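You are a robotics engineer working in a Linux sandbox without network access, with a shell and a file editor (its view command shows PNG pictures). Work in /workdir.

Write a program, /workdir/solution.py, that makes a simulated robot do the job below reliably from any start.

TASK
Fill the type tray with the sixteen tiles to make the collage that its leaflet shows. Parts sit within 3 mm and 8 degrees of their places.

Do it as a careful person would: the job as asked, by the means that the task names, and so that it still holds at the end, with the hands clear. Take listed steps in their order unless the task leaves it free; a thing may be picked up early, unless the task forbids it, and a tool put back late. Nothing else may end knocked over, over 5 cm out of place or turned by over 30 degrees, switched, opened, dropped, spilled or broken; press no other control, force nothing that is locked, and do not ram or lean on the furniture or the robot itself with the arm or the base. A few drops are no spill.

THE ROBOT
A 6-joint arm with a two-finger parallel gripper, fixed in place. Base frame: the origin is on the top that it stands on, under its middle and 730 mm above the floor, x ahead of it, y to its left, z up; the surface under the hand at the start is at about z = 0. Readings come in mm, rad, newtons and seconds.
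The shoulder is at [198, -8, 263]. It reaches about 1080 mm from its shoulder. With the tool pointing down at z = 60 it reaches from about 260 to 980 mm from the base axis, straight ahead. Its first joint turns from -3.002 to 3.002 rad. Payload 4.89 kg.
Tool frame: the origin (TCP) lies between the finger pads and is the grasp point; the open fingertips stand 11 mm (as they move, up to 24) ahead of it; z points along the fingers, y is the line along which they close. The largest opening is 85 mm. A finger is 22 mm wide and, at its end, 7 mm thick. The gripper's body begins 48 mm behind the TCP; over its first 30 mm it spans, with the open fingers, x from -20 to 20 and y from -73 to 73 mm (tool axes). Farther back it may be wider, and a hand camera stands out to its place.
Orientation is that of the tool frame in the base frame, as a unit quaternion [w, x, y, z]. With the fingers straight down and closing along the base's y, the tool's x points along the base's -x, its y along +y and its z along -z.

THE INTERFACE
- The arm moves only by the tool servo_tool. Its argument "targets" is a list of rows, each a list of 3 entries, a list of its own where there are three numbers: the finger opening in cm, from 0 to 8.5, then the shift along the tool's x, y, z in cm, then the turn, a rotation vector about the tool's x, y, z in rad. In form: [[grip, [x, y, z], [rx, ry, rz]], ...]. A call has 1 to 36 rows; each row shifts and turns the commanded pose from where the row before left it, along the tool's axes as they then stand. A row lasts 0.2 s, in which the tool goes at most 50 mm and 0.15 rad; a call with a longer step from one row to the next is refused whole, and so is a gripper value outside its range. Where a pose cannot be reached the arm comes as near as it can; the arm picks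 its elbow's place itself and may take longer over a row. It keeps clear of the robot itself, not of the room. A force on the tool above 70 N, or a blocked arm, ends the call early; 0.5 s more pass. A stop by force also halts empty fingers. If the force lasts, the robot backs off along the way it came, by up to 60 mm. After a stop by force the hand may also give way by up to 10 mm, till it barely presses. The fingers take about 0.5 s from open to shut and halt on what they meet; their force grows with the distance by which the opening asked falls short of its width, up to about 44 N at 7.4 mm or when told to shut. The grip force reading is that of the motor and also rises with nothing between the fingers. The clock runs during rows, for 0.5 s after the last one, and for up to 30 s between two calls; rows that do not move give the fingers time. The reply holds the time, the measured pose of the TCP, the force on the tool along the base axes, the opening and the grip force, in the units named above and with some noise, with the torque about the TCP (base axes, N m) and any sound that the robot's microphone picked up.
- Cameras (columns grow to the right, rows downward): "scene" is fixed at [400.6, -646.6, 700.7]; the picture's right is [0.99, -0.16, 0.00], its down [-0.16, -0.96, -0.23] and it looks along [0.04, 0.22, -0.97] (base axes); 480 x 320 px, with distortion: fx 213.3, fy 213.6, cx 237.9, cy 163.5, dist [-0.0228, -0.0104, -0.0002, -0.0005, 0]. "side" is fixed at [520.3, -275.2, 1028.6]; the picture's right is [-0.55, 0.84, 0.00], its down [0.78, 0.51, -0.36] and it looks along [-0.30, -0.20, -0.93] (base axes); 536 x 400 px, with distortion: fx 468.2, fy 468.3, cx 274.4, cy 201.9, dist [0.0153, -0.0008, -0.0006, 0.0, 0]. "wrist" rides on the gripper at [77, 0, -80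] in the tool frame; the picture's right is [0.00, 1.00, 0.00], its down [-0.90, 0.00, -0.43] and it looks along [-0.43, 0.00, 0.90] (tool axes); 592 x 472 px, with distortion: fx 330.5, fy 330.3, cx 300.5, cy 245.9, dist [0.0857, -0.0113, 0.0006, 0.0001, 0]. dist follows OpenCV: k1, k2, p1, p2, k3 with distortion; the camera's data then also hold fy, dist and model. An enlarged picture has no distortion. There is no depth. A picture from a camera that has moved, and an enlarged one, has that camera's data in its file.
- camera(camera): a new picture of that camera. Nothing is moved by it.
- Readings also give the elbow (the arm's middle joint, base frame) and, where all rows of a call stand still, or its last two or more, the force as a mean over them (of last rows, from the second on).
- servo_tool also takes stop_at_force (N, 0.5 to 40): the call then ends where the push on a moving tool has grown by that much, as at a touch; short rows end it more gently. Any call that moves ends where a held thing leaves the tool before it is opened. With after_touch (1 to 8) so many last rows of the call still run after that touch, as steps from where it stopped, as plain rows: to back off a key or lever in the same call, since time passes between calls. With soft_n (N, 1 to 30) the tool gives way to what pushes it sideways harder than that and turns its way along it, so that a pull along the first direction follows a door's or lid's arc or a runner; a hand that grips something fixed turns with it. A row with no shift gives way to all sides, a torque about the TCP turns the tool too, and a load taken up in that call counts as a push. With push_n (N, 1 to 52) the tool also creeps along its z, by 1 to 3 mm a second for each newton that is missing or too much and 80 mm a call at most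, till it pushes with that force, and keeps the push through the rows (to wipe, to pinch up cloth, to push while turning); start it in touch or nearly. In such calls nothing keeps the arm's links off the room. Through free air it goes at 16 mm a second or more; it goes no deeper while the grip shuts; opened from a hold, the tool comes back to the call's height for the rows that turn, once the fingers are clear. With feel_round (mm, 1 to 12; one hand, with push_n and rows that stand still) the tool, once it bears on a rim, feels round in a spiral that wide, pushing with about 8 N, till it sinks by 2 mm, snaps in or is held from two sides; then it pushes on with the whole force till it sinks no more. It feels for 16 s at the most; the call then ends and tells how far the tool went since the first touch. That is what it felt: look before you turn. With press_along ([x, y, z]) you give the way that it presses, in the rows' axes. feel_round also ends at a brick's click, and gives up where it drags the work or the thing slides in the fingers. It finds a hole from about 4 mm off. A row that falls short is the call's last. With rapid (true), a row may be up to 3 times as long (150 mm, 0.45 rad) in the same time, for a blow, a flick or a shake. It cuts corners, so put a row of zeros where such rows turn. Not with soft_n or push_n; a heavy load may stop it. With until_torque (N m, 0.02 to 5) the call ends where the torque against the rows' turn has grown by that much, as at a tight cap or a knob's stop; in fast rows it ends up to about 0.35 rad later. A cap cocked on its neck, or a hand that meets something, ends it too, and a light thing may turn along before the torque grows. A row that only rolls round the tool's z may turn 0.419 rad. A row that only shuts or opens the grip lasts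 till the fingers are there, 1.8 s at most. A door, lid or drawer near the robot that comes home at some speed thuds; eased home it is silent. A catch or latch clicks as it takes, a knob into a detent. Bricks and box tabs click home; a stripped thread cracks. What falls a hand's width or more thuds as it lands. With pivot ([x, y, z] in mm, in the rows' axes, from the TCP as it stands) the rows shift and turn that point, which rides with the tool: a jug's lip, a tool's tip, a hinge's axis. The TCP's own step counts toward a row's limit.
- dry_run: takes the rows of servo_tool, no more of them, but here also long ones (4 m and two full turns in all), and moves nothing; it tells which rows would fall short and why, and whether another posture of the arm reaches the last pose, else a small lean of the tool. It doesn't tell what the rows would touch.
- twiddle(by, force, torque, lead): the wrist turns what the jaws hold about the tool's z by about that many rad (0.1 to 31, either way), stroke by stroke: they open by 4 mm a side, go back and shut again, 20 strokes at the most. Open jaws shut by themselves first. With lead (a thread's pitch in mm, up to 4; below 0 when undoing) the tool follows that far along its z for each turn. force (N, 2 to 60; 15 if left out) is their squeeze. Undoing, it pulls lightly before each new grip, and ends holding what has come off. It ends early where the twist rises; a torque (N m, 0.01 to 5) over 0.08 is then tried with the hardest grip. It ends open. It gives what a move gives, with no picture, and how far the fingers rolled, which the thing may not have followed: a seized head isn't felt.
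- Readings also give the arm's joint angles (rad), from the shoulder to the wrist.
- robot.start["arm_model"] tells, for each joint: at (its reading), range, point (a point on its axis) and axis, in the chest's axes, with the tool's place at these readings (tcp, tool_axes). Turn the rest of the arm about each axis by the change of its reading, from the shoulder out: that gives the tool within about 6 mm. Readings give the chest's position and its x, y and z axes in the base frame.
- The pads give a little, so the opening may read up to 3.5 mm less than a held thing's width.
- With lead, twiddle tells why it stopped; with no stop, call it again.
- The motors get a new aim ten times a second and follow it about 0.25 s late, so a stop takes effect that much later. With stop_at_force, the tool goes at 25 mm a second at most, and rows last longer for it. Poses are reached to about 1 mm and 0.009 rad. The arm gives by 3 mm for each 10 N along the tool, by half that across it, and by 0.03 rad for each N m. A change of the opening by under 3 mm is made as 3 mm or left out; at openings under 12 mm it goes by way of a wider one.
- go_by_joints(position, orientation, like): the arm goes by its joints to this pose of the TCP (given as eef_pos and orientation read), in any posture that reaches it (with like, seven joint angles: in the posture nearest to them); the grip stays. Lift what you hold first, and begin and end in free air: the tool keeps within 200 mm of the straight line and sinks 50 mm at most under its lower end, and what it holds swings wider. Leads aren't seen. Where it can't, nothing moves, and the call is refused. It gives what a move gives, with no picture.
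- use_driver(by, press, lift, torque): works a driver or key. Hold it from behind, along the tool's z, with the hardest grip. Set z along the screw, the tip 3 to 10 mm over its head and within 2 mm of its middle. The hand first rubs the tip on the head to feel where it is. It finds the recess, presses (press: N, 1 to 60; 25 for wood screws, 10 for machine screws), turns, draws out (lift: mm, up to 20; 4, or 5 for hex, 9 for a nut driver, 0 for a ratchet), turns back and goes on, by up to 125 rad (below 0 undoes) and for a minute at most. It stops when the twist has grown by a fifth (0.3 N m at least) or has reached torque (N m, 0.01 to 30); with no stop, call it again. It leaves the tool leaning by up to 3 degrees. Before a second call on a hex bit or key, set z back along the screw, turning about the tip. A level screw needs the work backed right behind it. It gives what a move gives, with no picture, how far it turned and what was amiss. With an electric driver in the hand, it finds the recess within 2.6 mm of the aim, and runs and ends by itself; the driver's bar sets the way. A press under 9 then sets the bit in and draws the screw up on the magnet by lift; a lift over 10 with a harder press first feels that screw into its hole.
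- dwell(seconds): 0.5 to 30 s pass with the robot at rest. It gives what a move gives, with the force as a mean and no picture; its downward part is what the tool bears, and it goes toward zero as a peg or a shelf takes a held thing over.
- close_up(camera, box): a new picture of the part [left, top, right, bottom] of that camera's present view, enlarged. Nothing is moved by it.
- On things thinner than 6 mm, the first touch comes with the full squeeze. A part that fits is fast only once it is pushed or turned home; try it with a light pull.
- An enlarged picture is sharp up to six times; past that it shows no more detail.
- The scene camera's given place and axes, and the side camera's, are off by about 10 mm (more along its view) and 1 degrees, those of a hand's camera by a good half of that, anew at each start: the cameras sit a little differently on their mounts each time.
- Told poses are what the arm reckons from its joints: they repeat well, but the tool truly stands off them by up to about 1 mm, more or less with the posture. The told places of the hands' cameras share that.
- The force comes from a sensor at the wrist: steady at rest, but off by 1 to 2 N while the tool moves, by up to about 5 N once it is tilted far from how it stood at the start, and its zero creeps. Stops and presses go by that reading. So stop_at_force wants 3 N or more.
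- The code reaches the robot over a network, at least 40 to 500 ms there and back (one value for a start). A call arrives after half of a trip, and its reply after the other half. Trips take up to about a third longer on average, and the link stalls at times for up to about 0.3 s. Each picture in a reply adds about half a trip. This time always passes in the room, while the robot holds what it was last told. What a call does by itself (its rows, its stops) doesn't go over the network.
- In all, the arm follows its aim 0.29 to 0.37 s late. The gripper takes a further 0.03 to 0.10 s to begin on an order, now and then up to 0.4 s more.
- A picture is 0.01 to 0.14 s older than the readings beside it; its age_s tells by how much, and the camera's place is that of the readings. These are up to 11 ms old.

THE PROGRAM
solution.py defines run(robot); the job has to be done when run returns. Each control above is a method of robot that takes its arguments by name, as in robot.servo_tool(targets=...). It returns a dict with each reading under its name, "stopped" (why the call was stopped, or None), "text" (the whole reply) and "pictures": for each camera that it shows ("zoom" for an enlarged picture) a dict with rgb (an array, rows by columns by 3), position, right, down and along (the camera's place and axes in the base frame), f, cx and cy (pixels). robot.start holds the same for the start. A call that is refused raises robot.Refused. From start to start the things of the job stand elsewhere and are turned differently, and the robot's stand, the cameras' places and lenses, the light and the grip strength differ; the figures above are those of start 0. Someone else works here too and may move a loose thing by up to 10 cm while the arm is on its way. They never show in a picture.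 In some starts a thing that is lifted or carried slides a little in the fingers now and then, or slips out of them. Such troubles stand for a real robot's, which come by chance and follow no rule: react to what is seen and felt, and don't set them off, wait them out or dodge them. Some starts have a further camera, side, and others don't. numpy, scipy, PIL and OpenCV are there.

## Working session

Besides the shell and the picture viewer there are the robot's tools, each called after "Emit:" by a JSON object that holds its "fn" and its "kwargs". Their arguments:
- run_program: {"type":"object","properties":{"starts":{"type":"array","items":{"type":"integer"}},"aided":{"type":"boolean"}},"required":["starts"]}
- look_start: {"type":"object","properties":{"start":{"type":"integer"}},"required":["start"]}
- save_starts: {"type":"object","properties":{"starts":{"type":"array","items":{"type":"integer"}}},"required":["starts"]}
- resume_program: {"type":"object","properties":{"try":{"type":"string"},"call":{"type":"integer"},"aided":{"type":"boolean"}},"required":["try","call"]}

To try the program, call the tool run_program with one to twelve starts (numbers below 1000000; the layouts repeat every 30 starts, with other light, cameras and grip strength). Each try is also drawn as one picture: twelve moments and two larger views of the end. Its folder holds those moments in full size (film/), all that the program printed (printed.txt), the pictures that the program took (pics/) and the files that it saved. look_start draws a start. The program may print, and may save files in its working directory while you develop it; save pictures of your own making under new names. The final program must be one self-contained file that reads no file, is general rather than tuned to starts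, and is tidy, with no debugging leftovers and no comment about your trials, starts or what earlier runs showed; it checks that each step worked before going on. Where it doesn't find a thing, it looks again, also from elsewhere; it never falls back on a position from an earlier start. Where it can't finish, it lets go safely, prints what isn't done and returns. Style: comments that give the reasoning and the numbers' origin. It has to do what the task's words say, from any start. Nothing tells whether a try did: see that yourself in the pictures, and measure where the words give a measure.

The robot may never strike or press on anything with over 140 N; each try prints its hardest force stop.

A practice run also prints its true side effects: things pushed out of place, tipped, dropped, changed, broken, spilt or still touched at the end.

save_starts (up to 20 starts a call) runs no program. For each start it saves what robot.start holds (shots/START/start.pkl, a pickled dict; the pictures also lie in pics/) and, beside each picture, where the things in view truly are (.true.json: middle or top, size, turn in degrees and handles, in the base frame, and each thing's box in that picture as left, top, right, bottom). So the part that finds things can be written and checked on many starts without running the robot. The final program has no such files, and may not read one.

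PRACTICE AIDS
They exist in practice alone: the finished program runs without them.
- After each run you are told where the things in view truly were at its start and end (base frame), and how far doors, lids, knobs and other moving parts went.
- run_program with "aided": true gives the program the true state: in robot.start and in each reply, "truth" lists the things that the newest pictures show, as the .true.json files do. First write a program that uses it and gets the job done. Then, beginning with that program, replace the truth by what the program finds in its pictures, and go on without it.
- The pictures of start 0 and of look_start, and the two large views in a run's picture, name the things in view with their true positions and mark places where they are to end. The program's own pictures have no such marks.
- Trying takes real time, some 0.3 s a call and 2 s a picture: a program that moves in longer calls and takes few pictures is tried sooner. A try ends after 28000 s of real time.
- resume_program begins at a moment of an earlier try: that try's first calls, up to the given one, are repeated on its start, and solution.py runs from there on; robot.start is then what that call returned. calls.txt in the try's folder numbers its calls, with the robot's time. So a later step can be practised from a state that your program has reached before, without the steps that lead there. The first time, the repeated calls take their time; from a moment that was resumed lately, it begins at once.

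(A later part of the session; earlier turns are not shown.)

View /workdir/v/a.png

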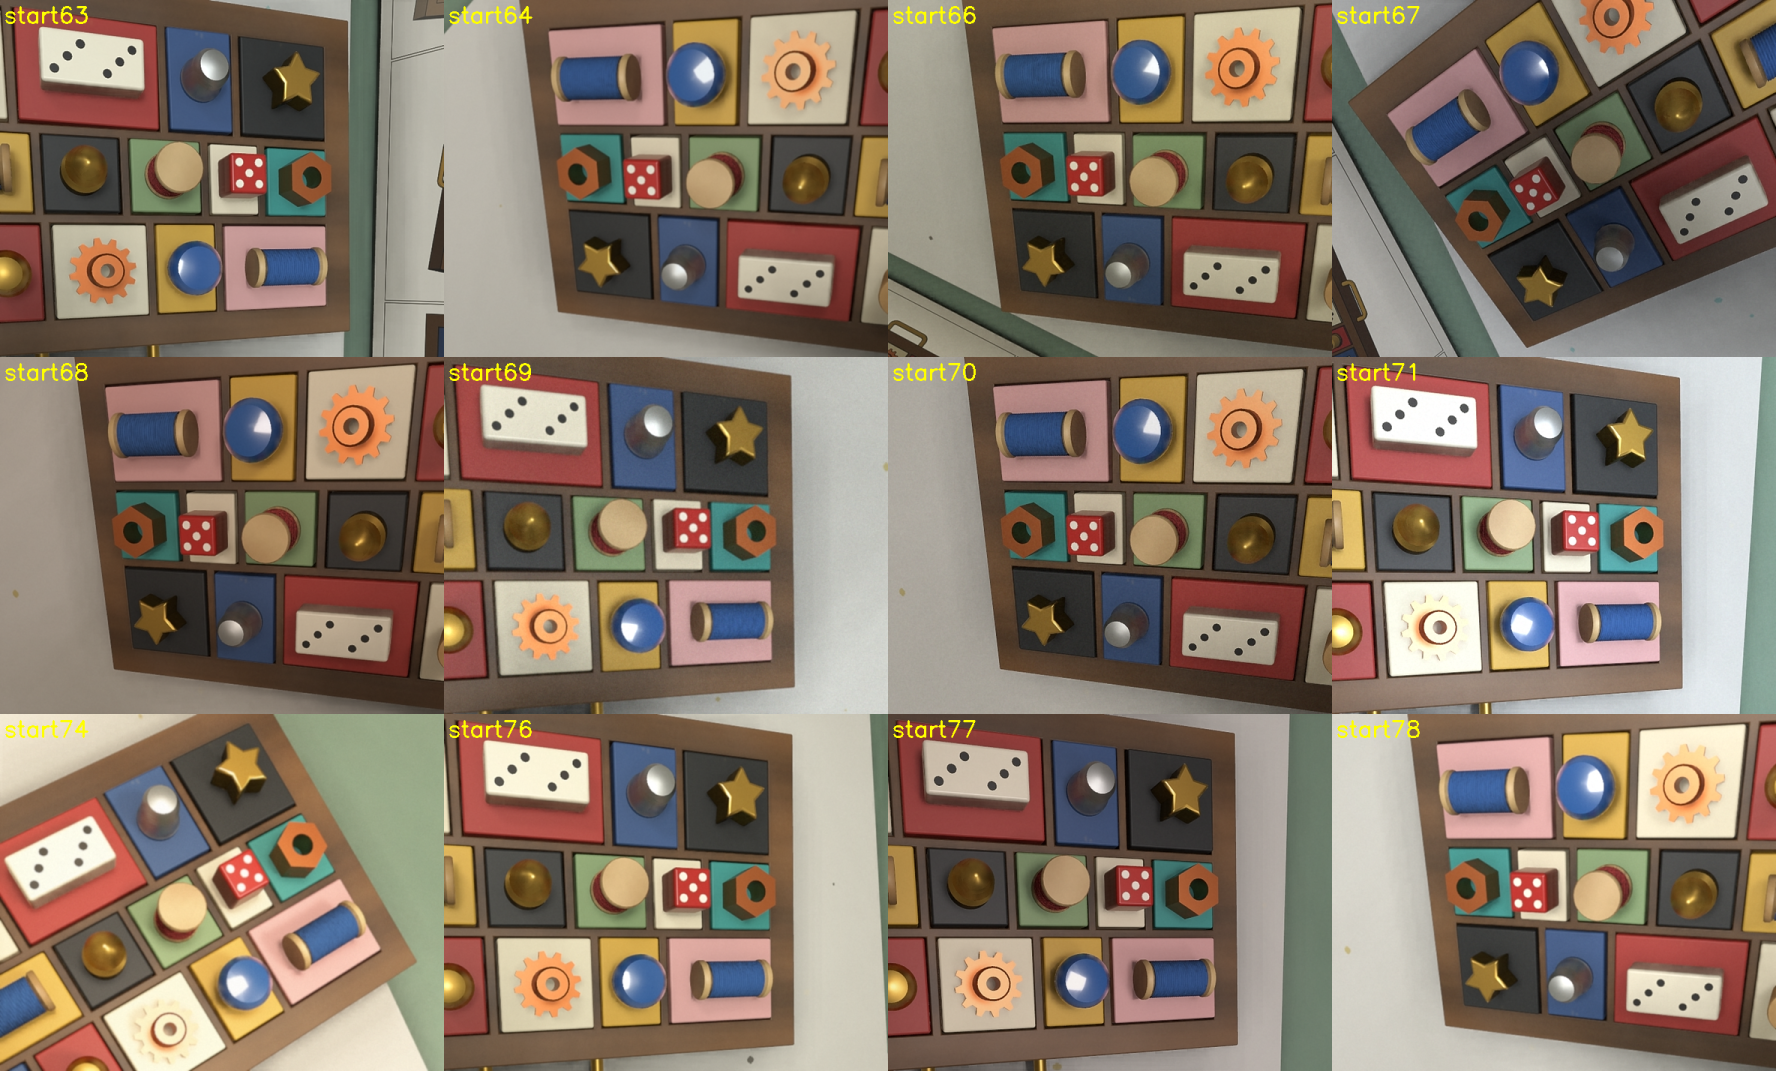

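View /workdir/runs/020_start74/film.png

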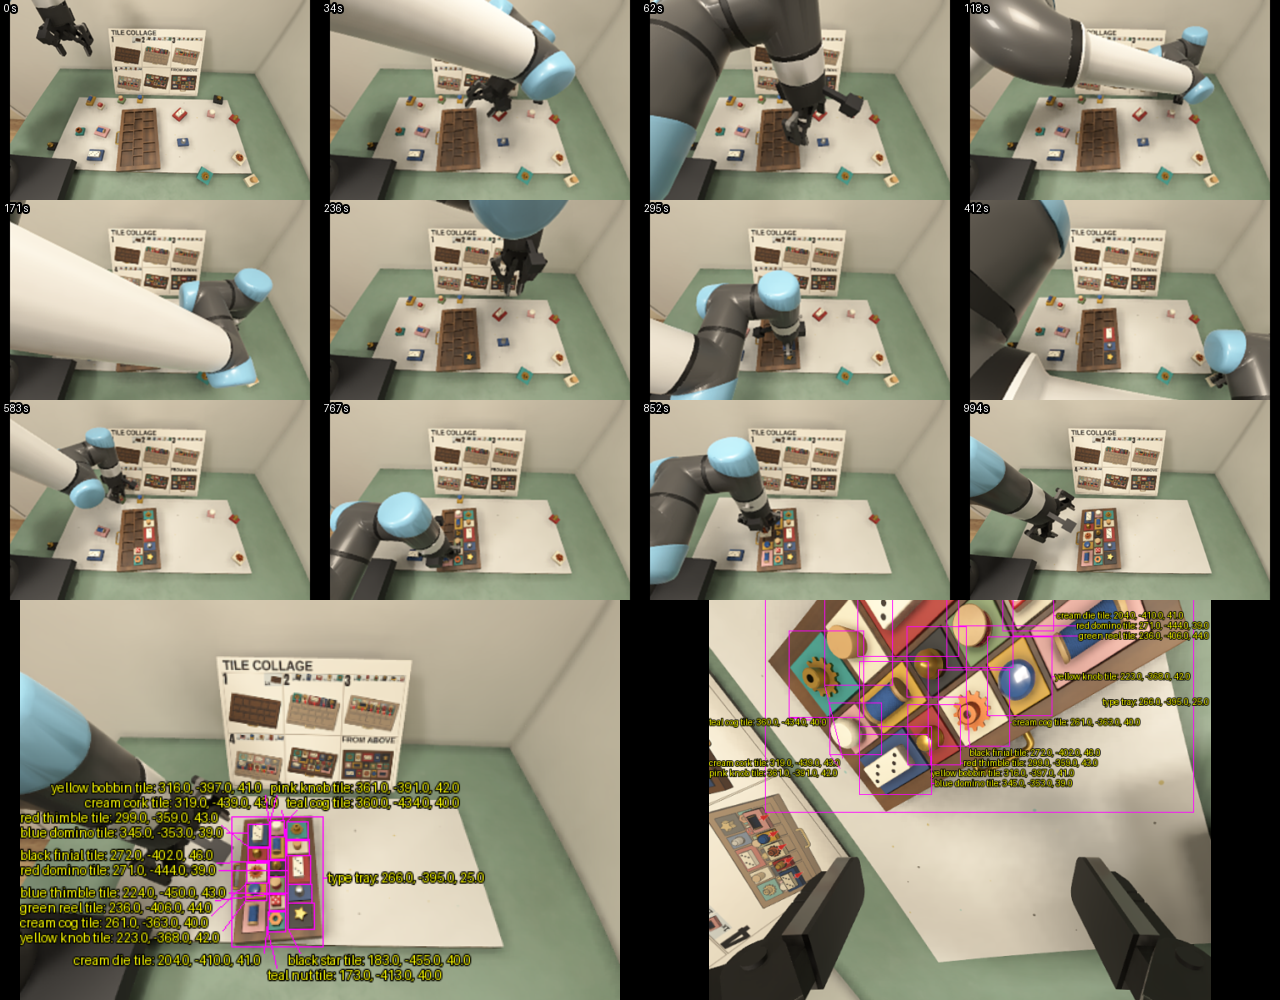

